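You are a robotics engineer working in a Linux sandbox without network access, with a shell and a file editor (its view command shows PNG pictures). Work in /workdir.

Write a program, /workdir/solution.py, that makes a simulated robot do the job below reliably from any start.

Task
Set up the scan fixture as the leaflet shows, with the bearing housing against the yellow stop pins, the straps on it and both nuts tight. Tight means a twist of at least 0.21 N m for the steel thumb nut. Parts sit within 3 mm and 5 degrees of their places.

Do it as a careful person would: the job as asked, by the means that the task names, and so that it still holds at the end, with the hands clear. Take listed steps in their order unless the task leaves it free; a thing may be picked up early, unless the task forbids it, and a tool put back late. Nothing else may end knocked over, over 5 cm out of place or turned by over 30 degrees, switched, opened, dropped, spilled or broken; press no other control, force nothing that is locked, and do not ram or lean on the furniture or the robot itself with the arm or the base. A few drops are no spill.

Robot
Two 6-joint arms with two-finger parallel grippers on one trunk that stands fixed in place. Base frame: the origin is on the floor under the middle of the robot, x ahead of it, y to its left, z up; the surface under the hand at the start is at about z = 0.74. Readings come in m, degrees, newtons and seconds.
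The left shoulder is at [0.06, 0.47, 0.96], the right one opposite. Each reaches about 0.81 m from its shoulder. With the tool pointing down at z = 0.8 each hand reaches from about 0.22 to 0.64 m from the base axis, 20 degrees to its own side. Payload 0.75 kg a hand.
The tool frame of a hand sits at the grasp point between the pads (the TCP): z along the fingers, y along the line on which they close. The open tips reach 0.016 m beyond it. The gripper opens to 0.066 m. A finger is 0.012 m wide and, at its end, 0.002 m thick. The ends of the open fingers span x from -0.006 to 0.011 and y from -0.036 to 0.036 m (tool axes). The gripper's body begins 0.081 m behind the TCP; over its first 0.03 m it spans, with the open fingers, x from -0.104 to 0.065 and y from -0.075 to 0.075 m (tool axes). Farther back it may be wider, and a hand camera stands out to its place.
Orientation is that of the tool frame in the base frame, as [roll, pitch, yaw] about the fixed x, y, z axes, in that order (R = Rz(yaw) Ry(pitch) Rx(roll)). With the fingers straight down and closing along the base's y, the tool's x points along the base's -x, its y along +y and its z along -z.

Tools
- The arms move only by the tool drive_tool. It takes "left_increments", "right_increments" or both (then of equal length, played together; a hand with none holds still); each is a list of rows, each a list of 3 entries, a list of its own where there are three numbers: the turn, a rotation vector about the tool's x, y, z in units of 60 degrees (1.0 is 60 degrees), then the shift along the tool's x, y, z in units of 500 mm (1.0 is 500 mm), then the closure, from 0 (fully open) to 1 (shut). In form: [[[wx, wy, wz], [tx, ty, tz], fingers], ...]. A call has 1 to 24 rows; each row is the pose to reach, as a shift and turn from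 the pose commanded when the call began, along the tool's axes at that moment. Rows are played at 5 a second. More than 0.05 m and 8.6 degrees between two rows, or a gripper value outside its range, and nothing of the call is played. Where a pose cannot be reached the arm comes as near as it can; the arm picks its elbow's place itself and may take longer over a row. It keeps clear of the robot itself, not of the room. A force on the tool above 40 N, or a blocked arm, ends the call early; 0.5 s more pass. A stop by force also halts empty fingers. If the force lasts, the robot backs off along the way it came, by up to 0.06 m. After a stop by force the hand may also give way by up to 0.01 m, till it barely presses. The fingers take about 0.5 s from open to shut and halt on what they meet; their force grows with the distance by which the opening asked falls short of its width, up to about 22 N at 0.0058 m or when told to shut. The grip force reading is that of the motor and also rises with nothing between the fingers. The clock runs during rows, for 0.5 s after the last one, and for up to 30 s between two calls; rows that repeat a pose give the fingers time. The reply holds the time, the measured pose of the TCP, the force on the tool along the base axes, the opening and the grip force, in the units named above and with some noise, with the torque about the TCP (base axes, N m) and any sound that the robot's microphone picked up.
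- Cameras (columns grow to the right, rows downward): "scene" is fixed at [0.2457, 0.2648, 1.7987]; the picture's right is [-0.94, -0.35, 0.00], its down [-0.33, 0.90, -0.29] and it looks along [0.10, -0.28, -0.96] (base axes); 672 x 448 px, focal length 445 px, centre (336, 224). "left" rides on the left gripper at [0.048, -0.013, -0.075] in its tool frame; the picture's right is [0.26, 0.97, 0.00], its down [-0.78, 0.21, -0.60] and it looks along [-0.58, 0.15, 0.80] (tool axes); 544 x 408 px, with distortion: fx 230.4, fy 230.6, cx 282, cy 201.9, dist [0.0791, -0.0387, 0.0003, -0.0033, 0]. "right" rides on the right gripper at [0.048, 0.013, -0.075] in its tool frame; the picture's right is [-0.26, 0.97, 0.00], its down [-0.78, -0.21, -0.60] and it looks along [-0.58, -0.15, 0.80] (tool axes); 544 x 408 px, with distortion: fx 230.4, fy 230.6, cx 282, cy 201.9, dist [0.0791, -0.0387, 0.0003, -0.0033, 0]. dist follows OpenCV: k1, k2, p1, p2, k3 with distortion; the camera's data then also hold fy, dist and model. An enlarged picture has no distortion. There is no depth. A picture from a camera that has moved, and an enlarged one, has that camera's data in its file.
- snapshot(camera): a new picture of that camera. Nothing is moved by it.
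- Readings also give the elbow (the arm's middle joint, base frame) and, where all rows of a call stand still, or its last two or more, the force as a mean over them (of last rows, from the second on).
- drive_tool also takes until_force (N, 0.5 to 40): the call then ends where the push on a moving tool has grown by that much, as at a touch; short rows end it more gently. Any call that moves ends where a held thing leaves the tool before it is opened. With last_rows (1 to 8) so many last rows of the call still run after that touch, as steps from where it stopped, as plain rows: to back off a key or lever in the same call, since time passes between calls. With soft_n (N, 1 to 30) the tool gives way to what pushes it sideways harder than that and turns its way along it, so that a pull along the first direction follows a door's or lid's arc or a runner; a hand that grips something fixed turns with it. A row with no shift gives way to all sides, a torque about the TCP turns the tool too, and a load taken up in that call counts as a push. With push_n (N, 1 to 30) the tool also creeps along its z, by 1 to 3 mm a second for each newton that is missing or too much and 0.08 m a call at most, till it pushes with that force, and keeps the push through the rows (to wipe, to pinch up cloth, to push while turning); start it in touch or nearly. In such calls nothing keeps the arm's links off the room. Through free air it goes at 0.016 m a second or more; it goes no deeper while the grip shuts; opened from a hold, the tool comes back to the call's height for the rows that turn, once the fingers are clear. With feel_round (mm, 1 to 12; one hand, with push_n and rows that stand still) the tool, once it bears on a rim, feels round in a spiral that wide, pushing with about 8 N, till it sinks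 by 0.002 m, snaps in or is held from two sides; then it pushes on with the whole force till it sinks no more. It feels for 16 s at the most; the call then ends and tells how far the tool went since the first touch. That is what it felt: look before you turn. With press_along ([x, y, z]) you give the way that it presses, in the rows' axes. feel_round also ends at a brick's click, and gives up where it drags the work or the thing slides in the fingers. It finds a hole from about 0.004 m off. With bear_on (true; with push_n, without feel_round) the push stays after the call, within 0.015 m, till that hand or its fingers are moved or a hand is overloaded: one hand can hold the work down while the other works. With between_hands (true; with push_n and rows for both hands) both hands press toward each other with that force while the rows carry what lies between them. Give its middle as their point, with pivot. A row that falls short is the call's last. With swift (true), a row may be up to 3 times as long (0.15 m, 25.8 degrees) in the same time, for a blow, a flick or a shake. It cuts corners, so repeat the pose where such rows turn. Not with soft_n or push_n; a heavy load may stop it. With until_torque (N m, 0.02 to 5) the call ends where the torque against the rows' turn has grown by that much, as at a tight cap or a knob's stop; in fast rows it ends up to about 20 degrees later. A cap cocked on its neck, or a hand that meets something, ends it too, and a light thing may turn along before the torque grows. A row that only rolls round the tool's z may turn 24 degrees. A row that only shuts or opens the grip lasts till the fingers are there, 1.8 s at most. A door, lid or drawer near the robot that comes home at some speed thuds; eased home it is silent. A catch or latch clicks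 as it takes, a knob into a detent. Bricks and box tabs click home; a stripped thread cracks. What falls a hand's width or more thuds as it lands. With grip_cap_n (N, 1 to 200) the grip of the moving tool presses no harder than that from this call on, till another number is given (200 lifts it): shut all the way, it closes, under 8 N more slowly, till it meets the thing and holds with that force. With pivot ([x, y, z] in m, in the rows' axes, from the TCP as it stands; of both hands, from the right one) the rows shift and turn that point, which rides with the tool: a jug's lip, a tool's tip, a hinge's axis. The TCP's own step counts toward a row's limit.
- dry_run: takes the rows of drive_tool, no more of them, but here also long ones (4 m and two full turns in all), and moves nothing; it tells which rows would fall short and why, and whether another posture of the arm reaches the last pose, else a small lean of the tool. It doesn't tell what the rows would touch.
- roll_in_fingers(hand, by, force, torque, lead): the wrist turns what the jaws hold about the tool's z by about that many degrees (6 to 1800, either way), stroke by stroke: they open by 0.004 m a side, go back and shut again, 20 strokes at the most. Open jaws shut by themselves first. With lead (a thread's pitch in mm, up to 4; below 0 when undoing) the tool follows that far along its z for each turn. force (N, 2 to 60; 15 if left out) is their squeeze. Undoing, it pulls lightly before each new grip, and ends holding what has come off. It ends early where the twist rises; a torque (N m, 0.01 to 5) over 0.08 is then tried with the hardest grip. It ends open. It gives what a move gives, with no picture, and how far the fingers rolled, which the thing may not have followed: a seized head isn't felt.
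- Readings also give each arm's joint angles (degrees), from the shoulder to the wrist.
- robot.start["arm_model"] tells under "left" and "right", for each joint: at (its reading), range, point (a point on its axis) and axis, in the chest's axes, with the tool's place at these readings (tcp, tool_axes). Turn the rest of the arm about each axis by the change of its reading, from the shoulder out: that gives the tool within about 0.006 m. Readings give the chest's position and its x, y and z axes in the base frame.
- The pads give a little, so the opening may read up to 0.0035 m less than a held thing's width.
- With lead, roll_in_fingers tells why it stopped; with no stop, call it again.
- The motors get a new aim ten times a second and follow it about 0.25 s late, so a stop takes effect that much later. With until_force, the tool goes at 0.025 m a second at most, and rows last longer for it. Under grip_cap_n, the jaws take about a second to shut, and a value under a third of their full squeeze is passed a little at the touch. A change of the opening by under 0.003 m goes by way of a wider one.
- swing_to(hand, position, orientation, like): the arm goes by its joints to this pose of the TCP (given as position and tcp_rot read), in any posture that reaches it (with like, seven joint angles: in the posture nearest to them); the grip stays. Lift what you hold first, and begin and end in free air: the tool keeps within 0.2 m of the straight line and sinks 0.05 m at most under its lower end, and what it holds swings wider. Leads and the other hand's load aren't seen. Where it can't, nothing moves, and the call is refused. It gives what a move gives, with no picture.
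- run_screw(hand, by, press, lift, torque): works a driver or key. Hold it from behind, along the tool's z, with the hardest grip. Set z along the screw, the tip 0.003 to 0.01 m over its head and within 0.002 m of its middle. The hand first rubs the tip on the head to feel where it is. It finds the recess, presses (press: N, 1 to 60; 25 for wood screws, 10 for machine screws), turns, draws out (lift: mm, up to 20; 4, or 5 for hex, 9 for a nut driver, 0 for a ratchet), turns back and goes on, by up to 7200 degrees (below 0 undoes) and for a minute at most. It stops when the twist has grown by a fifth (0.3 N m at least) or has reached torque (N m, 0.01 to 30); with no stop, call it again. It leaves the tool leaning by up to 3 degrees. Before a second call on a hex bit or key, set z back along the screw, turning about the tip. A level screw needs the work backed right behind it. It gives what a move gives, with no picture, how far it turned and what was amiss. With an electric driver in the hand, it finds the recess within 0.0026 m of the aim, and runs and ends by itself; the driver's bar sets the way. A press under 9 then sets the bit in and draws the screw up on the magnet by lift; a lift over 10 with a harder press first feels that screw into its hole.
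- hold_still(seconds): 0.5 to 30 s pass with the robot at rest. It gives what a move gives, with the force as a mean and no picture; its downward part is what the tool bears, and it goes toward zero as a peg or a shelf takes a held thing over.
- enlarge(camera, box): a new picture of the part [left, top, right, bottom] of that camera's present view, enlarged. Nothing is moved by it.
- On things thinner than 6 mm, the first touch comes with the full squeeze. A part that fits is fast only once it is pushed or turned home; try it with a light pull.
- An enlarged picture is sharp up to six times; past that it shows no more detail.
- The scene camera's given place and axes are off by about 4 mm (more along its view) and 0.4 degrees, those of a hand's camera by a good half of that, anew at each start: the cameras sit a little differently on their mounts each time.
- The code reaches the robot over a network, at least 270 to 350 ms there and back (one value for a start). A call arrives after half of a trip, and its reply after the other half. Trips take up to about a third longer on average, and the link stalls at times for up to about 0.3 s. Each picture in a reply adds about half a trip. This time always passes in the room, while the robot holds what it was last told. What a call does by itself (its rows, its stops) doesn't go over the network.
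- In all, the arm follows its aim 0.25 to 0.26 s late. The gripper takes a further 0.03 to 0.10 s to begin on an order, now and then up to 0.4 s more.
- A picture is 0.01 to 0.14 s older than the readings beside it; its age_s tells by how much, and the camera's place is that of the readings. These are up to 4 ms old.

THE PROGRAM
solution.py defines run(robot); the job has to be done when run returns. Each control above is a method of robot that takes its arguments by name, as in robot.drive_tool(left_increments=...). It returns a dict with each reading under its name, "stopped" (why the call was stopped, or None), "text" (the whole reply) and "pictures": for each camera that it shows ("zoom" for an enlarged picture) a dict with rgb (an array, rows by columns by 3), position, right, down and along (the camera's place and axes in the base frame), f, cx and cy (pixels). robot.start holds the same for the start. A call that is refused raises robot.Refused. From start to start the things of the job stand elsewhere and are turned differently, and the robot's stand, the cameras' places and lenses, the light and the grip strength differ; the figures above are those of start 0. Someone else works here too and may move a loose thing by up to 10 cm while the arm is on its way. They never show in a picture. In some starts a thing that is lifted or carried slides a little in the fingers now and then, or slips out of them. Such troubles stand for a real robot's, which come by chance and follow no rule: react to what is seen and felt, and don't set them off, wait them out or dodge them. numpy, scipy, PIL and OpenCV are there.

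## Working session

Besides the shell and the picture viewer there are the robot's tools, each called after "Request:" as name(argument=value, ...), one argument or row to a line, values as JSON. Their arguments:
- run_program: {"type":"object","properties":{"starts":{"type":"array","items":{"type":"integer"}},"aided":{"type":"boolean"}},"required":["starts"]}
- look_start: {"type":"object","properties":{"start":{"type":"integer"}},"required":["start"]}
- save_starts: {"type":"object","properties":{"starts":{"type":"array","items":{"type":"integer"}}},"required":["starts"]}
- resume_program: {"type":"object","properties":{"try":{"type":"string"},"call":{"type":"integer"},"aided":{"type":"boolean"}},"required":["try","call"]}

Start 0 reads:
t: 0.0
left_position: [0.3349, 0.1129, 0.9844]
left_tcp_rot: [179.0, -0.8, 179.8]
left_ft_force: [0.2, -0.1, 0.6]
left_wrist_torque: [0.0, -0.02, -0.04]
left_opening: 0.066
left_grasp_force: 0.0
left_joint angles: [52.5, 19.8, 0.0, 77.5, 0.0, 84.0, 52.2]
left_elbow: [0.1586, 0.3443, 1.2223]
right_position: [0.3374, -0.2471, 1.0967]
right_tcp_rot: [-179.3, -0.7, -179.9]
right_ft_force: [-0.1, -1.9, 0.1]
right_wrist_torque: [0.02, 0.01, -0.02]
right_opening: 0.066
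right_grasp_force: 0.0
right_joint angles: [38.8, 0.4, 0.0, 82.6, 0.0, 98.1, 38.6]
right_elbow: [0.1084, -0.4309, 1.2587]
chest position: [0.0, -0.0, 0.9599]
chest axes: [[1.0, 0.0004, 0.0], [-0.0004, 1.0, 0.0], [0.0, 0.0, 1.0]]
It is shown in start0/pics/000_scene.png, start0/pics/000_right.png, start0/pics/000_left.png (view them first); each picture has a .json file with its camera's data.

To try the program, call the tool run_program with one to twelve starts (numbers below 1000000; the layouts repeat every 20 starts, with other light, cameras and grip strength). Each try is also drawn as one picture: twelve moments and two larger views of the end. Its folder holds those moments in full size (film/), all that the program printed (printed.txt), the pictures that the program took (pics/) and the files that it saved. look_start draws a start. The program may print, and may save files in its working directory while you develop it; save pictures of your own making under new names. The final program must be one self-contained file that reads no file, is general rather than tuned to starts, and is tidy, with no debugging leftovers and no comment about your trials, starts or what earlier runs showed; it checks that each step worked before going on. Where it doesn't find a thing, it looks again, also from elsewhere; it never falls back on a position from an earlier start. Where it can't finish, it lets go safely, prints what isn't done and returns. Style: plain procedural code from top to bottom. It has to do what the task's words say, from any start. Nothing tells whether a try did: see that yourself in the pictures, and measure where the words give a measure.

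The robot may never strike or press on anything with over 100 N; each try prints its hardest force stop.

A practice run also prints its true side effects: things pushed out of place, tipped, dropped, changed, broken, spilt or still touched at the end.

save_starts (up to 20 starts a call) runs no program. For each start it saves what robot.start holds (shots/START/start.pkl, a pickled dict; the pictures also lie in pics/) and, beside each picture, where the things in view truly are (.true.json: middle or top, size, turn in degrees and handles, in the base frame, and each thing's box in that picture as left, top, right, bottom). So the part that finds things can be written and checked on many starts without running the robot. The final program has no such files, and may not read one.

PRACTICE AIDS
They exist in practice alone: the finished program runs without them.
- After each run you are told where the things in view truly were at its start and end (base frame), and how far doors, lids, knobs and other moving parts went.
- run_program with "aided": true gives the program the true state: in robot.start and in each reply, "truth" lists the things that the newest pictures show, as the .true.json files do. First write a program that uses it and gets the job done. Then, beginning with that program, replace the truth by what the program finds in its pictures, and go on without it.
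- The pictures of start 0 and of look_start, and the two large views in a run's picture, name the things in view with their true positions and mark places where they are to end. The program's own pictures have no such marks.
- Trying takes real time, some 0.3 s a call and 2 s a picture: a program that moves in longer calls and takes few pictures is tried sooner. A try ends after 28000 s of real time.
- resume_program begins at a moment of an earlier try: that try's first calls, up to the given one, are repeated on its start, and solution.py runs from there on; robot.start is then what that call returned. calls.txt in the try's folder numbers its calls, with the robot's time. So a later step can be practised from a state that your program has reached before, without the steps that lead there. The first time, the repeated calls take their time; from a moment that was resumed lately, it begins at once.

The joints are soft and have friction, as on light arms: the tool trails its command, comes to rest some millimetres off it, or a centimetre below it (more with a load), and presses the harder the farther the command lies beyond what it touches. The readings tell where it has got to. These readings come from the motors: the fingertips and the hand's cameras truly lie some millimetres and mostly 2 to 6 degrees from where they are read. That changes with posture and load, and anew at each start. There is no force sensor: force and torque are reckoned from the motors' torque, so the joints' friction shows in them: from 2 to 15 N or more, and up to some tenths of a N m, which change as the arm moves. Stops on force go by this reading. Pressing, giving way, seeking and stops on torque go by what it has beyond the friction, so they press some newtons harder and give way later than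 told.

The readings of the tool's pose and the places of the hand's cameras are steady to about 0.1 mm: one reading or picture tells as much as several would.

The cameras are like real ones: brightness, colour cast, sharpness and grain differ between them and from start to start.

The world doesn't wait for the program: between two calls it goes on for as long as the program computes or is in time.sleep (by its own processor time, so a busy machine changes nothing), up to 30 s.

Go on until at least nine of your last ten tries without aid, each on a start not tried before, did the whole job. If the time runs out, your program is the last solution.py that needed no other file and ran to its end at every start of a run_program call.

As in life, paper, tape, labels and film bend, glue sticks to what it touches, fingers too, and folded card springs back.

```bash
cd /workdir; ls -laR . | head -50; nproc; free -g; python3 -c "import cv2, scipy, numpy; print(cv2.__version__, scipy.__version__, numpy.__version__)"; for f in start0/pics/*.json; do echo $f; cat $f; echo; done
```

```text
.:
total 16
drwxr-xr-x  4 agent agent 4096 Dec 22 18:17 .
drwxr-xr-x 22 root  root  4096 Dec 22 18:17 ..
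drwxr-xr-x  2 agent agent 4096 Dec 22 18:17 pics
drwxr-xr-x  3 agent agent 4096 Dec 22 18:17 start0

./pics:
total 8
drwxr-xr-x 2 agent agent 4096 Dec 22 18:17 .
drwxr-xr-x 4 agent agent 4096 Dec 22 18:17 ..

./start0:
total 12
drwxr-xr-x 3 agent agent 4096 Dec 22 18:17 .
drwxr-xr-x 4 agent agent 4096 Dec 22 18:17 ..
drwxr-xr-x 2 agent agent 4096 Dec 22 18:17 pics

./start0/pics:
total 968
drwxr-xr-x 2 agent agent   4096 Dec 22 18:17 .
drwxr-xr-x 3 agent agent   4096 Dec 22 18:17 ..
-rw-r--r-- 1 agent agent    276 Jan  1  1970 000_left.json
-rw-r--r-- 1 agent agent 265749 Jan  1  1970 000_left.png
-rw-r--r-- 1 agent agent    278 Jan  1  1970 000_right.json
-rw-r--r-- 1 agent agent 276109 Jan  1  1970 000_right.png
-rw-r--r-- 1 agent agent    198 Jan  1  1970 000_scene.json
-rw-r--r-- 1 agent agent 422209 Jan  1  1970 000_scene.png
2
               total        used        free      shared  buff/cache   available
Mem:               3           0           3           0           0           3
Swap:              0           0           0
4.12.0 1.16.1 2.3.5
start0/pics/000_left.json
{"position": [0.2874, 0.0996, 1.0605], "right": [-0.2535, 0.9671, 0.0204], "down": [0.7835, 0.193, 0.5907], "along": [0.5673, 0.1657, -0.8067], "f": 230.4, "cx": 282.0, "cy": 201.9, "fy": 230.6, "dist": [0.0791, -0.0387, 0.0003, -0.0033, 0], "model": "radial", "age_s": 0.034}
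start0/pics/000_right.json
{"position": [0.2913, -0.2339, 1.1725], "right": [0.2527, 0.9674, -0.0148], "down": [0.7833, -0.1956, 0.5902], "along": [0.568, -0.1607, -0.8072], "f": 230.4, "cx": 282.0, "cy": 201.9, "fy": 230.6, "dist": [0.0791, -0.0387, 0.0003, -0.0033, 0], "model": "radial", "age_s": 0.03}
start0/pics/000_scene.json
{"position": [0.2457, 0.2648, 1.7987], "right": [-0.937, -0.3493, 0.0], "down": [-0.3338, 0.8954, -0.2947], "along": [0.1029, -0.2761, -0.9556], "f": 445.4, "cx": 336.0, "cy": 224.0, "age_s": 0.064}
```

View /workdir/start0/pics/000_scene.png

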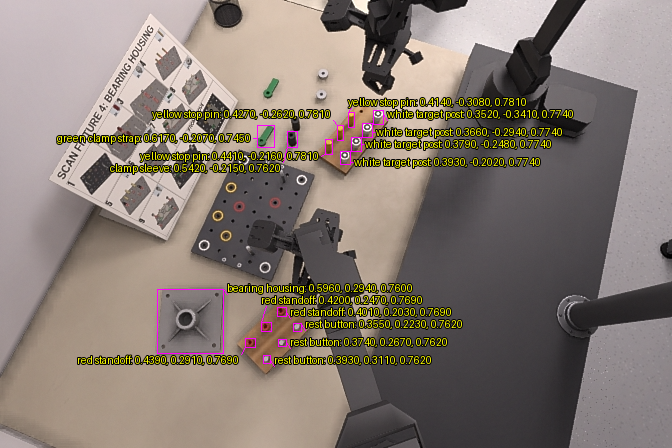

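View /workdir/start0/pics/000_right.png

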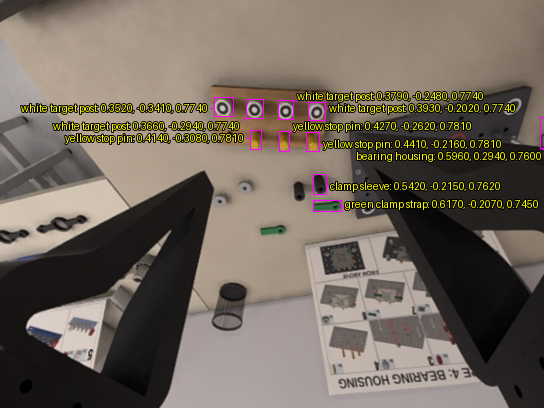

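View /workdir/start0/pics/000_left.png

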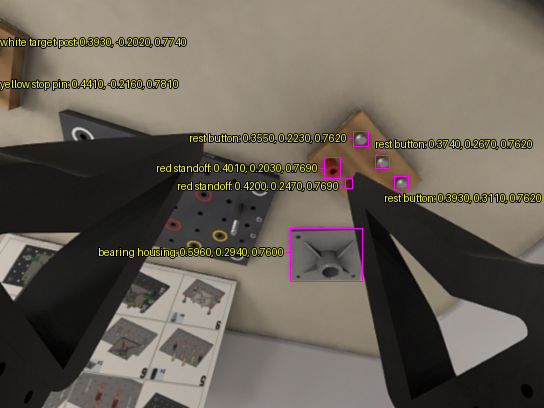

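Request:
save_starts(
  starts=[0,1,2,3,4,5,6,7,8,9,10,11,12,13,14,15,16,17,18,19],
)

```text
shots/0: start.pkl, pics/000_scene.true.json, pics/000_right.true.json, pics/000_left.true.json
shots/1: start.pkl, pics/000_scene.true.json, pics/000_right.true.json, pics/000_left.true.json
shots/2: start.pkl, pics/000_scene.true.json, pics/000_right.true.json, pics/000_left.true.json
shots/3: start.pkl, pics/000_scene.true.json, pics/000_right.true.json, pics/000_left.true.json
shots/4: start.pkl, pics/000_scene.true.json, pics/000_right.true.json, pics/000_left.true.json
shots/5: start.pkl, pics/000_scene.true.json, pics/000_right.true.json, pics/000_left.true.json
shots/6: start.pkl, pics/000_scene.true.json, pics/000_right.true.json, pics/000_left.true.json
shots/7: start.pkl, pics/000_scene.true.json, pics/000_right.true.json, pics/000_left.true.json
shots/8: start.pkl, pics/000_scene.true.json, pics/000_right.true.json, pics/000_left.true.json
shots/9: start.pkl, pics/000_scene.true.json, pics/000_right.true.json, pics/000_left.true.json
shots/10: start.pkl, pics/000_scene.true.json, pics/000_right.true.json, pics/000_left.true.json
shots/11: start.pkl, pics/000_scene.true.json, pics/000_right.true.json, pics/000_left.true.json
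shots/12: start.pkl, pics/000_scene.true.json, pics/000_right.true.json, pics/000_left.true.json
shots/13: start.pkl, pics/000_scene.true.json, pics/000_right.true.json, pics/000_left.true.json
shots/14: start.pkl, pics/000_scene.true.json, pics/000_right.true.json, pics/000_left.true.json
shots/15: start.pkl, pics/000_scene.true.json, pics/000_right.true.json, pics/000_left.true.json
shots/16: start.pkl, pics/000_scene.true.json, pics/000_right.true.json, pics/000_left.true.json
shots/17: start.pkl, pics/000_scene.true.json, pics/000_right.true.json, pics/000_left.true.json
shots/18: start.pkl, pics/000_scene.true.json, pics/000_right.true.json, pics/000_left.true.json
shots/19: start.pkl, pics/000_scene.true.json, pics/000_right.true.json, pics/000_left.true.json
```

```bash
cd /workdir; cat > solution.py <<'EOF'
import numpy as np, pickle
def run(robot):
    s = robot.start
    for k,v in s.items():
        if k not in ('pictures',): print(k, v)
    print([m for m in dir(robot) if not m.startswith('_')])
    for box in ([40,0,250,245],[130,10,240,110],[90,60,200,160],[45,120,155,220],[150,60,260,160],[110,140,220,240],[185,160,325,290],[150,270,320,390],[245,60,400,185]):
        r = robot.enlarge(camera='scene', box=box)
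        print(r['text'])
        print({k:(v if k!='rgb' else v.shape) for k,v in r['pictures']['zoom'].items()})
EOF
```

```text
(no output)
```

Request:
run_program(
  starts=[0],
  aided=true,
)

```text
start 0: the program ran to its end; ended at 4 s after 9 calls; force stops 0; side effects: none; picture: runs/002_start0/film.png
truly, at the start (base frame, m): red standoff middle [0.439, 0.291, 0.769], turned -114.0 degrees; rest button middle [0.393, 0.311, 0.762], turned -114.0 degrees; yellow stop pin middle [0.441, -0.216, 0.781], turned -106.0 degrees; red standoff middle [0.42, 0.247, 0.769], turned -114.0 degrees; rest button middle [0.374, 0.267, 0.762], turned -114.0 degrees; yellow stop pin middle [0.427, -0.262, 0.781], turned -106.0 degrees; red standoff middle [0.401, 0.203, 0.769], turned -114.0 degrees; rest button middle [0.355, 0.223, 0.762], turned -114.0 degrees; yellow stop pin middle [0.414, -0.308, 0.781], turned -106.0 degrees; white target post middle [0.393, -0.202, 0.774], turned -106.0 degrees; white target post middle [0.379, -0.248, 0.774], turned -106.0 degrees; white target post middle [0.366, -0.294, 0.774], turned -106.0 degrees; white target post middle [0.352, -0.341, 0.774], turned -106.0 degrees; bearing housing middle [0.596, 0.294, 0.76], turned -69.0 degrees; clamp sleeve middle [0.542, -0.215, 0.762], turned -106.0 degrees; green clamp strap middle [0.617, -0.207, 0.745], turned -98.0 degrees
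truly, at the end (base frame, m): red standoff middle [0.439, 0.291, 0.769], turned -114.0 degrees; rest button middle [0.393, 0.311, 0.762], turned -114.0 degrees; yellow stop pin middle [0.441, -0.216, 0.781], turned -106.0 degrees; red standoff middle [0.42, 0.247, 0.769], turned -114.0 degrees; rest button middle [0.374, 0.267, 0.762], turned -114.0 degrees; yellow stop pin middle [0.427, -0.262, 0.781], turned -106.0 degrees; red standoff middle [0.401, 0.203, 0.769], turned -114.0 degrees; rest button middle [0.355, 0.223, 0.762], turned -114.0 degrees; yellow stop pin middle [0.414, -0.308, 0.781], turned -106.0 degrees; white target post middle [0.393, -0.202, 0.774], turned -106.0 degrees; white target post middle [0.379, -0.248, 0.774], turned -106.0 degrees; white target post middle [0.366, -0.294, 0.774], turned -106.0 degrees; white target post middle [0.352, -0.341, 0.774], turned -106.0 degrees; bearing housing middle [0.596, 0.294, 0.76], turned -69.0 degrees; clamp sleeve middle [0.542, -0.215, 0.762], turned -106.0 degrees; green clamp strap middle [0.617, -0.207, 0.745], turned -98.0 degrees
': 814.4, 'cx': 614.4, 'cy': 409.6, 'age_s': 0.065, 'rgb': (448, 672, 3)}
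4.48 times; it has an f, cx and cy of its own
{'position': array([0.2457, 0.2648, 1.7987]), 'right': array([-0.937 , -0.3493,  0.    ]), 'down': array([-0.3338,  0.8954, -0.2947]), 'along': array([ 0.1029, -0.2761, -0.9556]), 'f': 1995.4, 'cx': 1012.5, 'cy': 958.7, 'age_s': 0.07, 'rgb': (448, 672, 3)}
4.48 times; it has an f, cx and cy of its own
{'position': array([0.2457, 0.2648, 1.7987]), 'right': array([-0.937 , -0.3493,  0.    ]), 'down': array([-0.3338,  0.8954, -0.2947]), 'along': array([ 0.1029, -0.2761, -0.9556]), 'f': 1995.4, 'cx': 1191.7, 'cy': 734.7, 'age_s': 0.046, 'rgb': (448, 672, 3)}
4.48 times; it has an f, cx and cy of its own
{'position': array([0.2457, 0.2648, 1.7987]), 'right': array([-0.937 , -0.3493,  0.    ]), 'down': array([-0.3338,  0.8954, -0.2947]), 'along': array([ 0.1029, -0.2761, -0.9556]), 'f': 1995.4, 'cx': 1393.3, 'cy': 465.9, 'age_s': 0.072, 'rgb': (448, 672, 3)}
4.48 times; it has an f, cx and cy of its own
{'position': array([0.2457, 0.2648, 1.7987]), 'right': array([-0.937 , -0.3493,  0.    ]), 'down': array([-0.3338,  0.8954, -0.2947]), 'along': array([ 0.1029, -0.2761, -0.9556]), 'f': 1995.4, 'cx': 922.9, 'cy': 734.7, 'age_s': 0.057, 'rgb': (448, 672, 3)}
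4.48 times; it has an f, cx and cy of its own
{'position': array([0.2457, 0.2648, 1.7987]), 'right': array([-0.937 , -0.3493,  0.    ]), 'down': array([-0.3338,  0.8954, -0.2947]), 'along': array([ 0.1029, -0.2761, -0.9556]), 'f': 1995.4, 'cx': 1102.1, 'cy': 376.3, 'age_s': 0.057, 'rgb': (448, 672, 3)}
3.45 times; it has an f, cx and cy of its own
{'position': array([0.2457, 0.2648, 1.7987]), 'right': array([-0.937 , -0.3493,  0.    ]), 'down': array([-0.3338,  0.8954, -0.2947]), 'along': array([ 0.1029, -0.2761, -0.9556]), 'f': 1534.9, 'cx': 615.1, 'cy': 220.6, 'age_s': 0.042, 'rgb': (448, 672, 3)}
3.73 times; it has an f, cx and cy of its own
{'position': array([0.2457, 0.2648, 1.7987]), 'right': array([-0.937 , -0.3493,  0.    ]), 'down': array([-0.3338,  0.8954, -0.2947]), 'along': array([ 0.1029, -0.2761, -0.9556]), 'f': 1662.8, 'cx': 713.1, 'cy': -171.7, 'age_s': 0.104, 'rgb': (448, 672, 3)}
3.58 times; it has an f, cx and cy of its own
{'position': array([0.2457, 0.2648, 1.7987]), 'right': array([-0.937 , -0.3493,  0.    ]), 'down': array([-0.3338,  0.8954, -0.2947]), 'along': array([ 0.1029, -0.2761, -0.9556]), 'f': 1596.3, 'cx': 384.4, 'cy': 587.8, 'age_s': 0.1, 'rgb': (448, 672, 3)}
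```

```bash
cd /workdir; ls -R runs/002_start0; head -c 6000 runs/002_start0/printed.txt; cat shots/0/pics/000_scene.true.json
```

```text
runs/002_start0:
calls.txt
film
film.png
pics
printed.txt
solution.py

runs/002_start0/film:
00_0s.png
01_0s.png
02_0s.png
03_0s.png
04_0s.png
05_0s.png
06_4s.png
07_4s.png
08_4s.png
09_4s.png
10_4s.png
11_4s.png

runs/002_start0/pics:
000_left.json
000_left.png
000_right.json
000_right.png
000_scene.json
000_scene.png
001_zoom.json
001_zoom.png
002_zoom.json
002_zoom.png
003_zoom.json
003_zoom.png
004_zoom.json
004_zoom.png
005_zoom.json
005_zoom.png
006_zoom.json
006_zoom.png
007_zoom.json
007_zoom.png
008_zoom.json
008_zoom.png
009_zoom.json
009_zoom.png
stopped None
text t: 0.0
left_position: [0.3349, 0.1129, 0.9844]
left_tcp_rot: [179.0, -0.8, 179.8]
left_ft_force: [0.2, -0.1, 0.6]
left_wrist_torque: [0.0, -0.02, -0.04]
left_opening: 0.066
left_grasp_force: 0.0
left_joint angles: [52.5, 19.8, 0.0, 77.5, 0.0, 84.0, 52.2]
left_elbow: [0.1586, 0.3443, 1.2223]
right_position: [0.3374, -0.2471, 1.0967]
right_tcp_rot: [-179.3, -0.7, -179.9]
right_ft_force: [-0.1, -1.9, 0.1]
right_wrist_torque: [0.02, 0.01, -0.02]
right_opening: 0.066
right_grasp_force: 0.0
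right_joint angles: [38.8, 0.4, 0.0, 82.6, 0.0, 98.1, 38.6]
right_elbow: [0.1084, -0.4309, 1.2587]
chest position: [0.0, -0.0, 0.9599]
chest axes: [[1.0, 0.0004, 0.0], [-0.0004, 1.0, 0.0], [0.0, 0.0, 1.0]]
t 0.0
left_position [0.3349, 0.1129, 0.9844]
left_tcp_rot [179.0, -0.8, 179.8]
left_ft_force [0.2, -0.1, 0.6]
left_wrist_torque [0.0, -0.02, -0.04]
left_opening 0.066
left_grasp_force 0.0
left_joint angles [52.5, 19.8, 0.0, 77.5, 0.0, 84.0, 52.2]
left_elbow [0.1586, 0.3443, 1.2223]
right_position [0.3374, -0.2471, 1.0967]
right_tcp_rot [-179.3, -0.7, -179.9]
right_ft_force [-0.1, -1.9, 0.1]
right_wrist_torque [0.02, 0.01, -0.02]
right_opening 0.066
right_grasp_force 0.0
right_joint angles [38.8, 0.4, 0.0, 82.6, 0.0, 98.1, 38.6]
right_elbow [0.1084, -0.4309, 1.2587]
chest position [0.0, -0.0, 0.9599]
chest axes [[1.0, 0.0004, 0.0], [-0.0004, 1.0, 0.0], [0.0, 0.0, 1.0]]
truth [{'name': 'red standoff', 'centre': [0.439, 0.291, 0.769], 'size': [0.018, 0.018, 0.037], 'yaw': -114.0, 'tilt': 0, 'foot_top_z': [0.75, 0.787]}, {'name': 'rest button', 'centre': [0.393, 0.311, 0.762], 'size': [0.016, 0.016, 0.021], 'yaw': -114.0, 'tilt': 0, 'foot_top_z': [0.752, 0.773]}, {'name': 'yellow stop pin', 'centre': [0.441, -0.216, 0.781], 'size': [0.015, 0.015, 0.063], 'yaw': -106.0, 'tilt': 0, 'foot_top_z': [0.75, 0.813]}, {'name': 'red standoff', 'centre': [0.42, 0.247, 0.769], 'size': [0.018, 0.018, 0.037], 'yaw': -114.0, 'tilt': 0, 'foot_top_z': [0.75, 0.787]}, {'name': 'rest button', 'centre': [0.374, 0.267, 0.762], 'size': [0.016, 0.016, 0.021], 'yaw': -114.0, 'tilt': 0, 'foot_top_z': [0.752, 0.773]}, {'name': 'yellow stop pin', 'centre': [0.427, -0.262, 0.781], 'size': [0.015, 0.015, 0.063], 'yaw': -106.0, 'tilt': 0, 'foot_top_z': [0.75, 0.813]}, {'name': 'red standoff', 'centre':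 [0.401, 0.203, 0.769], 'size': [0.018, 0.018, 0.037], 'yaw': -114.0, 'tilt': 0, 'foot_top_z': [0.75, 0.787]}, {'name': 'rest button', 'centre': [0.355, 0.223, 0.762], 'size': [0.016, 0.016, 0.021], 'yaw': -114.0, 'tilt': 0, 'foot_top_z': [0.752, 0.773]}, {'name': 'yellow stop pin', 'centre': [0.414, -0.308, 0.781], 'size': [0.015, 0.015, 0.063], 'yaw': -106.0, 'tilt': 0, 'foot_top_z': [0.75, 0.813]}, {'name': 'white target post', 'centre': [0.393, -0.202, 0.774], 'size': [0.024, 0.024, 0.049], 'yaw': -106.0, 'tilt': 0, 'foot_top_z': [0.75, 0.799]}, {'name': 'white target post', 'centre': [0.379, -0.248, 0.774], 'size': [0.024, 0.024, 0.049], 'yaw': -106.0, 'tilt': 0, 'foot_top_z': [0.75, 0.799]}, {'name': 'white target post', 'centre': [0.366, -0.294, 0.774], 'size': [0.024, 0.024, 0.049], 'yaw': -106.0, 'tilt': 0, 'foot_top_z': [0.75, 0.799]}, {'name': 'white target post', 'centre': [0.352, -0.341, 0.774], 'size': [0.024, 0.024, 0.049], 'yaw': -106.0, 'tilt': 0, 'foot_top_z': [0.75, 0.799]}, {'name': 'bearing housing', 'centre': [0.596, 0.294, 0.76], 'size': [0.144, 0.144, 0.04], 'yaw': -69.0, 'tilt': 0, 'foot_top_z': [0.74, 0.78]}, {'name': 'clamp sleeve', 'centre': [0.542, -0.215, 0.762], 'size': [0.022, 0.022, 0.044], 'yaw': -106.0, 'tilt': 0, 'foot_top_z': [0.74, 0.784]}, {'name': 'green clamp strap', 'centre': [0.617, -0.207, 0.745], 'size': [0.062, 0.024, 0.01], 'yaw': -98.0, 'tilt': 0, 'foot_top_z': [0.74, 0.75]}]
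arm_model {'left': {'at': [52.45, 19.81, 0.0, 77.49, 0.02, 84.02, 52.17], 'range': [[-175.0, 175.0], [-104.0, 70.0], [0.0, 0.0], [2.0, 178.0], [-175.0, 175.0], [-105.0, 126.0], [-175.0, 175.0]], 'point': [[0.06, 0.47, -0.048], [0.06, 0.47, 0.0], [0.06, 0.47, 0.0], [0.1561, 0.345, 0.2621], [0.277, 0.1877, 0.2367], [0.3375, 0.1091, 0.224], [0.336, 0.1109, 0.1193]], 'axis': [[0.0, 0.0, -1.0], [0.7928, 0.6095, 0.0], [0.0, 0.0, 0.0], [0.7928, 0.6095, 0.0], [-0.6045, 0.7864, 0.127], [0.7928, 0.6095, -0.0003], [0.0142, -0.018, 0.9997]], 'slides': [False, False, False, False, False, False, False], 'tcp': [0.3347, 0.1127, 0.0243], 'tool_axes': [[-0.9999, 0.004, 0.0135], [0.0042, 0.9998, 0.018], [-0.0134, 0.018, -0.9997]]}, 'right': {'at': [38.81, 0.4, 0.0, 82.55, -0.05, 98.08, 38.64], 'range': [[-175.0, 175.0], [-104.0, 70.0], [0.0, 0.0], [2.0, 178.0], [-175.0, 175.0], [-105.0, 126.0], [-175.0, 175.0]], 'point': [[0.06, -0.47, -0.0481], [0.06, -0.47, 0.0], [0.06, -0.47, 0.0], [0.108, -0.4314, 0.2996], [0.2627, -0.307, 0.3241], [0.34, -0.2448, 0.3364], [0.3386, -0.246, 0.2317]], 'axis': [[0.0, 0.0, 1.0], [-0.6267, 0.7793, 0.0], [0.0, 0.0, 0.0], [-0.6267, 0.7793, 0.0], [0.7734, 0.622, 0.1227], [-0.6266, 0.7793, -0.0009], [-0.0135, -0.012, -0.9998]], 'slides': [False, False, False, False, False, False, False], 'tcp': [0.3374, -0.2472, 0.1367], 'tool_axes': [[-0.9999, -0.0019, 0.0128], [-0.0021, 0.9999, -0.0119], [-0.0127, -0.012, -0.9998]]}}
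['Refused', 'start']
1.83 times; it has an f, cx and cy of its own
{'position': array([0.2457, 0.2648, 1.7987]), 'right': array([-0.937 , -0.3493,  0.    ]), 'down': array([-0.3338,  0.8954, -0.2947]), 'along': array([ 0.1029, -0.2761, -0.9556]), 'f': 814.4, 'cx': 614.4, 'cy': 409.6, 'age_s': 0.065, 'rgb': (448, 672, 3)}
4.48 times; it has an f, cx and cy of its own
{'position': array([0.2457, 0.2648, 1.7987]), 'right': array([-0.937 , -0.3493,  0.    ]), 'down': array([-0.3338,  0.8954, -0.2947]), 'along': array([ 0.1029, -0.2761, -0.9556]), 'f': 1995.4, 'cx': 1012.5, 'cy': 958.7, 'age_s': 0.07, 'rgb': (448, 672, 3)}
4.48 times; it has an f, cx and cy of its own
{'position': array([0.2457, 0.2648, 1.7987]), 'right': array([-0.937 , -0.3493,  0.    ]), 'down': array([-0.3338,  0.{"time_s": 0.0, "things": [{"name": "red standoff", "centre": [0.439, 0.291, 0.769], "size": [0.018, 0.018, 0.037], "yaw": -114.0, "tilt": 0, "foot_top_z": [0.75, 0.787], "box": [245, 338, 255, 347]}, {"name": "rest button", "centre": [0.393, 0.311, 0.762], "size": [0.016, 0.016, 0.021], "yaw": -114.0, "tilt": 0, "foot_top_z": [0.752, 0.773], "box": [263, 355, 270, 363]}, {"name": "yellow stop pin", "centre": [0.441, -0.216, 0.781], "size": [0.015, 0.015, 0.063], "yaw": -106.0, "tilt": 0, "foot_top_z": [0.75, 0.813], "box": [325, 139, 332, 154]}, {"name": "red standoff", "centre": [0.42, 0.247, 0.769], "size": [0.018, 0.018, 0.037], "yaw": -114.0, "tilt": 0, "foot_top_z": [0.75, 0.787], "box": [261, 322, 271, 331]}, {"name": "rest button", "centre": [0.374, 0.267, 0.762], "size": [0.016, 0.016, 0.021], "yaw": -114.0, "tilt": 0, "foot_top_z": [0.752, 0.773], "box": [278, 339, 286, 346]}, {"name": "yellow stop pin", "centre": [0.427, -0.262, 0.781], "size": [0.015, 0.015, 0.063], "yaw": -106.0, "tilt":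 0, "foot_top_z": [0.75, 0.813], "box": [337, 125, 343, 140]}, {"name": "red standoff", "centre": [0.401, 0.203, 0.769], "size": [0.018, 0.018, 0.037], "yaw": -114.0, "tilt": 0, "foot_top_z": [0.75, 0.787], "box": [277, 307, 286, 316]}, {"name": "rest button", "centre": [0.355, 0.223, 0.762], "size": [0.016, 0.016, 0.021], "yaw": -114.0, "tilt": 0, "foot_top_z": [0.752, 0.773], "box": [293, 323, 301, 331]}, {"name": "yellow stop pin", "centre": [0.414, -0.308, 0.781], "size": [0.015, 0.015, 0.063], "yaw": -106.0, "tilt": 0, "foot_top_z": [0.75, 0.813], "box": [348, 112, 354, 127]}, {"name": "white target post", "centre": [0.393, -0.202, 0.774], "size": [0.024, 0.024, 0.049], "yaw": -106.0, "tilt": 0, "foot_top_z": [0.75, 0.799], "box": [340, 151, 350, 164]}, {"name": "white target post", "centre": [0.379, -0.248, 0.774], "size": [0.024, 0.024, 0.049], "yaw": -106.0, "tilt": 0, "foot_top_z": [0.75, 0.799], "box": [351, 137, 361, 151]}, {"name": "white target post", "centre": [0.366, -0.294, 0.774], "size": [0.024, 0.024, 0.049], "yaw": -106.0, "tilt": 0, "foot_top_z": [0.75, 0.799], "box": [362, 123, 372, 137]}, {"name": "white target post", "centre": [0.352, -0.341, 0.774], "size": [0.024, 0.024, 0.049], "yaw": -106.0, "tilt": 0, "foot_top_z": [0.75, 0.799], "box": [373, 110, 383, 124]}, {"name": "bearing housing", "centre": [0.596, 0.294, 0.76], "size": [0.144, 0.144, 0.04], "yaw": -69.0, "tilt": 0, "foot_top_z": [0.74, 0.78], "box": [157, 289, 223, 353]}, {"name": "clamp sleeve", "centre": [0.542, -0.215, 0.762], "size": [0.022, 0.022, 0.044], "yaw": -106.0, "tilt": 0, "foot_top_z": [0.74, 0.784], "box": [287, 131, 297, 147]}, {"name": "green clamp strap", "centre": [0.617, -0.207, 0.745], "size": [0.062, 0.024, 0.01], "yaw": -98.0, "tilt": 0, "foot_top_z": [0.74, 0.75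], "box": [257, 125, 274, 147]}]}
```

View /workdir/runs/002_start0/pics/001_zoom.png

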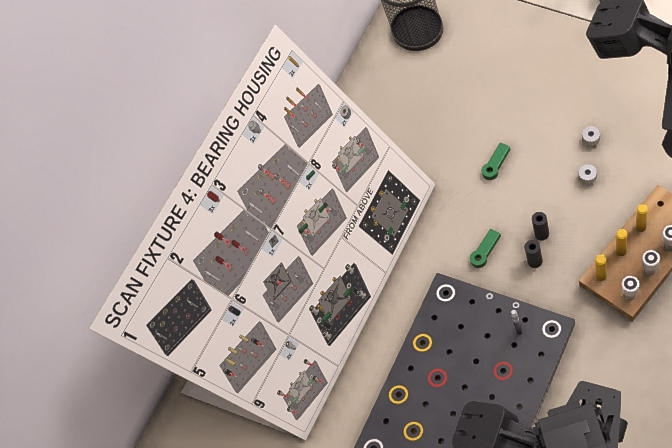

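View /workdir/runs/002_start0/pics/007_zoom.png

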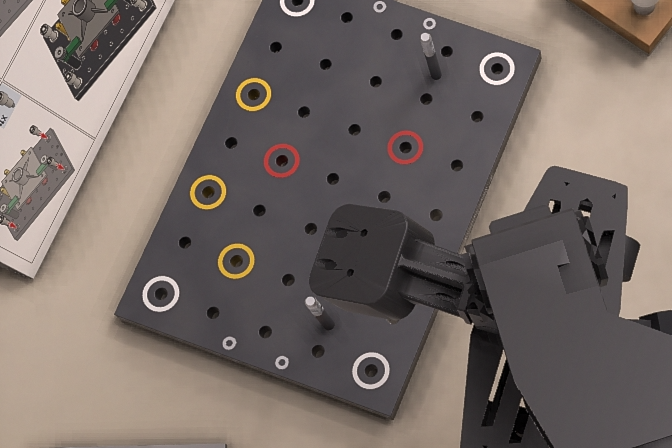

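View /workdir/runs/002_start0/pics/008_zoom.png

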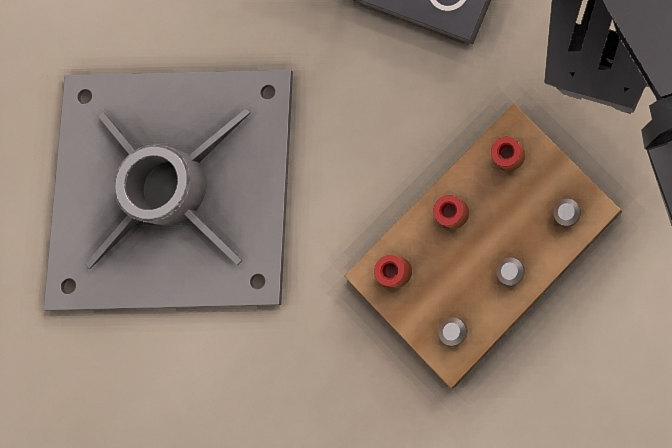

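View /workdir/runs/002_start0/pics/009_zoom.png

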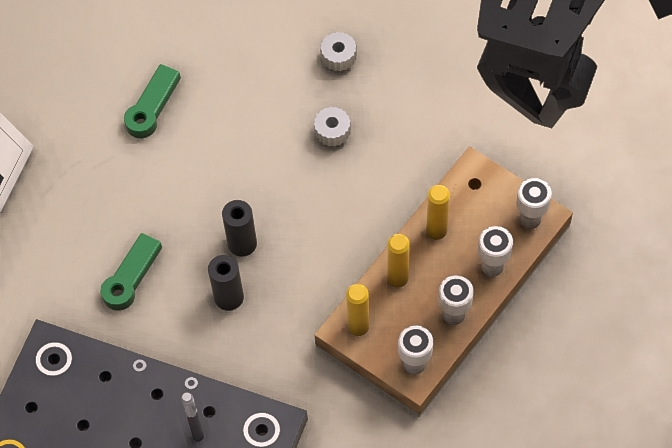

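View /workdir/runs/002_start0/film.png

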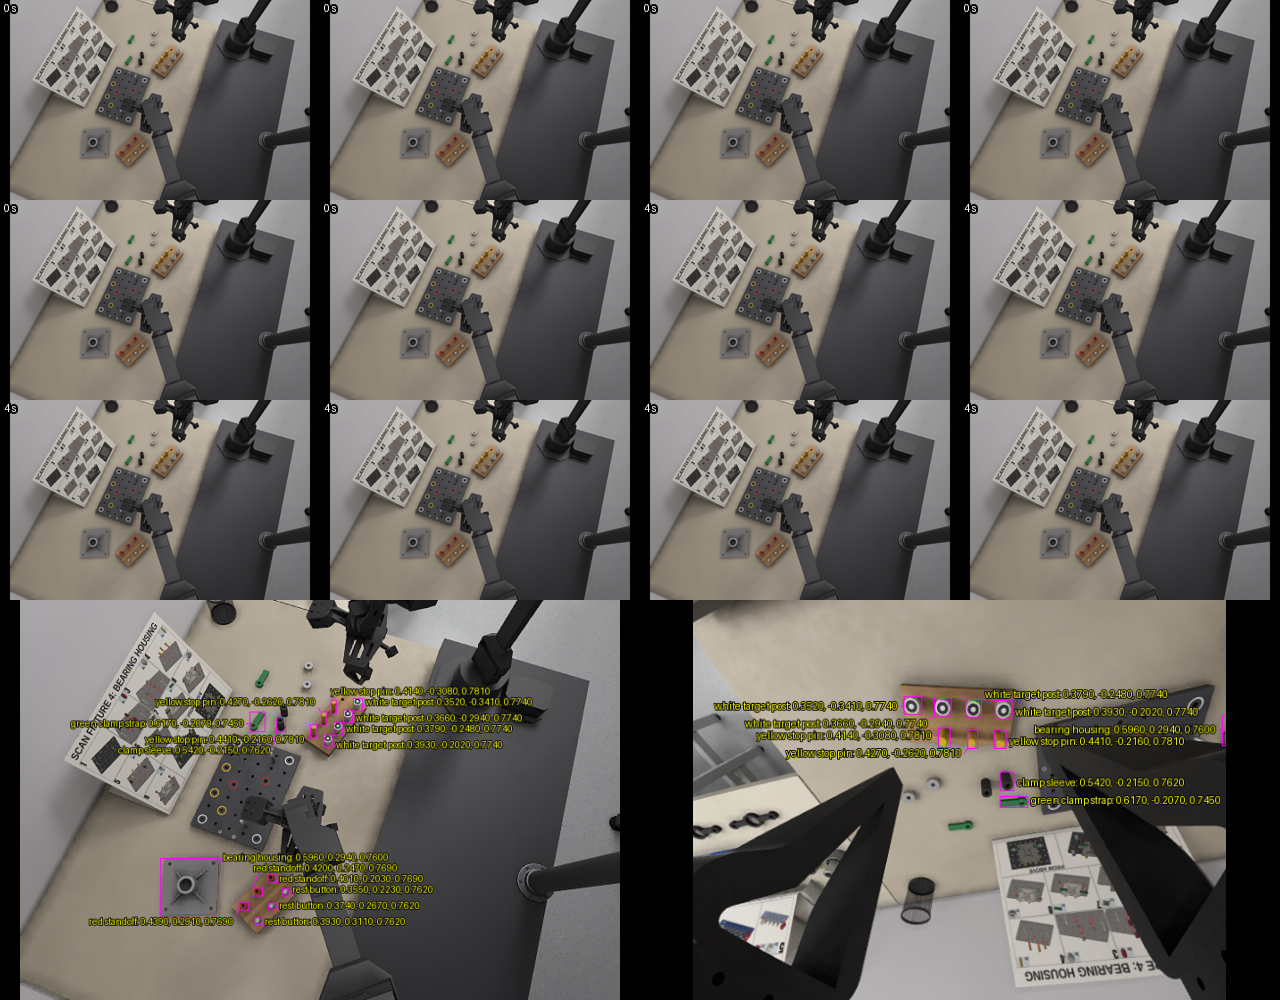

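```bash
cd /workdir; cat > /tmp/m.py <<'EOF'
import cv2, numpy as np, pickle
ims=[]
for s in range(20):
    d=pickle.load(open(f'shots/{s}/start.pkl','rb'))
    im=d['pictures']['scene']['rgb'][:,:,::-1].copy()
    cv2.putText(im,str(s),(5,25),0,1,(0,255,255),2)
    ims.append(im)
    p=d['pictures']['scene']
    print(s,p['position'],p['along'],p['right'],p['f'],d['left_position'],d['right_position'],d['chest position'],d['chest axes'][0], d['arm_model']['left']['point'][1], d['arm_model']['right']['point'][1], d['pictures']['left']['f'],d['pictures']['left']['dist'],d['pictures']['left']['rgb'].shape)
for k in range(4):
    sub=ims[k*6:k*6+6]
    while len(sub)<6: sub.append(np.zeros_like(ims[0]))
    cv2.imwrite(f'/tmp/sheet{k}.png',np.vstack([np.hstack(sub[0:2]),np.hstack(sub[2:4]),np.hstack(sub[4:6])]))
EOF
python3 /tmp/m.py
```

```text
0 [0.2457 0.2648 1.7987] [ 0.1029 -0.2761 -0.9556] [-0.937  -0.3493  0.    ] 445.4 [0.3349, 0.1129, 0.9844] [0.3374, -0.2471, 1.0967] [0.0, -0.0, 0.9599] [1.0, 0.0004, 0.0] [0.06, 0.47, 0.0] [0.06, -0.47, 0.0] 230.4 [ 0.0791 -0.0387  0.0003 -0.0033  0.    ] (408, 544, 3)
1 [ 0.2729 -0.2359  1.8075] [ 0.1856  0.2706 -0.9446] [ 0.8246 -0.5657  0.    ] 515.7 [0.3436, 0.0814, 0.9834] [0.3761, -0.1799, 0.9845] [0.0, -0.0, 0.9601] [1.0, 0.0, 0.0] [0.06, 0.47, 0.0] [0.06, -0.47, 0.0] 230.4 [ 0.0791 -0.0387  0.0003 -0.0033  0.    ] (408, 544, 3)
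2 [0.2391 0.3551 1.8397] [ 0.1783 -0.3451 -0.9215] [-0.8884 -0.4591  0.    ] 519.1 [0.3424, 0.0858, 0.9835] [0.4308, -0.3114, 1.0241] [0.0001, 0.0001, 0.9599] [1.0, 0.0, 0.0] [0.06, 0.47, 0.0] [0.06, -0.47, 0.0] 230.4 [ 0.0791 -0.0387  0.0003 -0.0033  0.    ] (408, 544, 3)
3 [ 0.0445 -0.5317  1.643 ] [ 0.3958  0.4866 -0.7788] [ 0.7758 -0.631   0.    ] 608.7 [0.3467, 0.067, 1.0108] [0.3564, -0.2177, 1.0132] [0.0001, -0.0, 0.9601] [1.0, 0.0, 0.0] [0.06, 0.47, 0.0] [0.06, -0.47, 0.0] 230.4 [ 0.0791 -0.0387  0.0003 -0.0033  0.    ] (408, 544, 3)
4 [ 0.2892 -0.3121  1.8378] [ 0.1365  0.2558 -0.957 ] [ 0.8823 -0.4708  0.    ] 615.4 [0.3435, 0.0808, 0.9835] [0.3055, -0.1788, 1.0864] [-0.0, 0.0, 0.96] [1.0, 0.0, 0.0] [0.06, 0.47, 0.0] [0.06, -0.47, 0.0] 230.4 [ 0.0791 -0.0387  0.0003 -0.0033  0.    ] (408, 544, 3)
5 [ 0.0704 -0.7336  1.3996] [ 0.5016  0.6512 -0.5695] [ 0.7922 -0.6102  0.    ] 558.7 [0.3503, 0.0375, 0.9828] [0.3636, -0.2053, 1.0502] [-0.0, -0.0, 0.9602] [1.0, 0.0, 0.0] [0.06, 0.47, 0.0] [0.06, -0.47, 0.0] 230.4 [ 0.0791 -0.0387  0.0003 -0.0033  0.    ] (408, 544, 3)
6 [ 0.2819 -0.0275  1.8295] [ 0.1904 -0.0014 -0.9817] [-0.0074 -1.      0.    ] 577.8 [0.345, 0.0748, 0.9835] [0.2599, -0.1273, 1.0701] [-0.0001, -0.0001, 0.96] [1.0, 0.0, 0.0] [0.06, 0.47, 0.0] [0.06, -0.47, 0.0] 230.4 [ 0.0791 -0.0387  0.0003 -0.0033  0.    ] (408, 544, 3)
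7 [0.2451 0.2327 1.8357] [ 0.1113 -0.2703 -0.9563] [-0.9246 -0.3809  0.    ] 548.3 [0.2828, 0.0602, 1.0436] [0.3148, -0.1613, 1.0402] [-0.0001, -0.0001, 0.9599] [1.0, 0.0, 0.0] [0.06, 0.47, 0.0] [0.06, -0.47, 0.0] 230.4 [ 0.0791 -0.0387  0.0003 -0.0033  0.    ] (408, 544, 3)
8 [0.2189 0.0464 1.8189] [ 0.2321 -0.097  -0.9678] [-0.3855 -0.9227  0.    ] 532.9 [0.2794, 0.0767, 1.0511] [0.3548, -0.2204, 1.0195] [0.0, -0.0, 0.9601] [1.0, 0.0004, 0.0] [0.06, 0.47, 0.0] [0.06, -0.47, 0.0] 230.4 [ 0.0791 -0.0387  0.0003 -0.0033  0.    ] (408, 544, 3)
9 [0.2875 0.2709 1.7879] [ 0.104  -0.2808 -0.9541] [-0.9377 -0.3474  0.    ] 446.4 [0.3265, 0.1354, 1.0462] [0.3028, -0.1823, 1.0754] [0.0001, -0.0001, 0.96] [1.0, 0.0, 0.0] [0.06, 0.47, 0.0] [0.06, -0.47, 0.0] 230.4 [ 0.0791 -0.0387  0.0003 -0.0033  0.    ] (408, 544, 3)
10 [0.2672 0.137  1.8603] [ 0.0738 -0.1769 -0.9814] [-0.9229 -0.385   0.    ] 464.2 [0.3439, 0.079, 0.9836] [0.3134, -0.1644, 1.1048] [-0.0001, -0.0, 0.9599] [1.0, 0.0, 0.0] [0.06, 0.47, 0.0] [0.06, -0.47, 0.0] 230.4 [ 0.0791 -0.0387  0.0003 -0.0033  0.    ] (408, 544, 3)
11 [0.2346 0.1979 1.8331] [ 0.1301 -0.1913 -0.9729] [-0.8269 -0.5623  0.    ] 449.0 [0.2762, 0.0854, 1.0725] [0.3241, -0.1403, 1.0377] [-0.0001, -0.0001, 0.9602] [1.0, 0.0, 0.0] [0.06, 0.47, 0.0] [0.06, -0.47, 0.0] 230.4 [ 0.0791 -0.0387  0.0003 -0.0033  0.    ] (408, 544, 3)
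12 [0.1318 0.0573 1.9208] [ 0.271  -0.1166 -0.9555] [-0.3952 -0.9186  0.    ] 578.9 [0.3422, 0.0889, 1.0418] [0.2929, -0.7485, 1.0623] [-0.0001, 0.0001, 0.96] [1.0, 0.0, 0.0] [0.06, 0.47, 0.0] [0.06, -0.47, 0.0] 230.4 [ 0.0791 -0.0387  0.0003 -0.0033  0.    ] (408, 544, 3)
13 [0.2615 0.2427 1.7929] [ 0.0795 -0.246  -0.966 ] [-0.9516 -0.3073  0.    ] 433.2 [0.2648, 0.1176, 1.0726] [0.3572, -0.2165, 1.0303] [-0.0, 0.0001, 0.96] [1.0, 0.0004, 0.0] [0.06, 0.47, 0.0] [0.06, -0.47, 0.0] 230.4 [ 0.0791 -0.0387  0.0003 -0.0033  0.    ] (408, 544, 3)
14 [ 0.3132 -0.6918  1.5384] [ 0.1368  0.6886 -0.7121] [ 0.9808 -0.1948  0.    ] 486.1 [0.3402, 0.0935, 0.9836] [0.3063, -0.1776, 1.0697] [-0.0, 0.0, 0.96] [1.0, 0.0, 0.0] [0.06, 0.47, 0.0] [0.06, -0.47, 0.0] 230.4 [ 0.0791 -0.0387  0.0003 -0.0033  0.    ] (408, 544, 3)
15 [ 0.1165 -1.0482  1.5816] [ 0.2802  0.7766 -0.5643] [ 0.9406 -0.3394  0.    ] 615.4 [0.3419, 0.09, 0.984] [0.3882, -0.2278, 1.0212] [0.0002, -0.0003, 0.9599] [1.0, 0.0, 0.0] [0.06, 0.47, 0.0] [0.06, -0.47, 0.0] 230.4 [ 0.0791 -0.0387  0.0003 -0.0033  0.    ] (408, 544, 3)
16 [0.1986 0.1625 1.8127] [ 0.1629 -0.1814 -0.9698] [-0.7439 -0.6683  0.    ] 443.9 [0.3384, 0.1, 1.0437] [0.3006, -0.1868, 1.1051] [0.0001, 0.0, 0.9599] [1.0, 0.0, 0.0] [0.06, 0.47, 0.0] [0.06, -0.47, 0.0] 230.4 [ 0.0791 -0.0387  0.0003 -0.0033  0.    ] (408, 544, 3)
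17 [ 0.07   -0.8601  1.0888] [ 0.4634  0.8531 -0.2396] [ 0.8787 -0.4773  0.    ] 610.0 [0.2814, 0.0689, 1.054] [0.3797, -0.1716, 0.9845] [0.0001, 0.0001, 0.9602] [1.0, 0.0, 0.0] [0.06, 0.47, 0.0] [0.06, -0.47, 0.0] 230.4 [ 0.0791 -0.0387  0.0003 -0.0033  0.    ] (408, 544, 3)
18 [-0.4684 -1.1068  1.753 ] [ 0.5555  0.6429 -0.5273] [ 0.7567 -0.6538  0.    ] 615.4 [0.3379, 0.1031, 1.022] [0.3686, -0.1955, 1.017] [-0.0001, 0.0001, 0.9599] [1.0, 0.0, 0.0] [0.06, 0.47, 0.0] [0.06, -0.47, 0.0] 230.4 [ 0.0791 -0.0387  0.0003 -0.0033  0.    ] (408, 544, 3)
19 [0.2505 0.1918 1.807 ] [ 0.1325 -0.2531 -0.9583] [-0.886  -0.4637  0.    ] 518.9 [0.344, 0.0795, 0.9832] [0.315, -0.1614, 1.0929] [0.0, 0.0, 0.96] [1.0, 0.0, 0.0] [0.06, 0.47, 0.0] [0.06, -0.47, 0.0] 230.4 [ 0.0791 -0.0387  0.0003 -0.0033  0.    ] (408, 544, 3)
```

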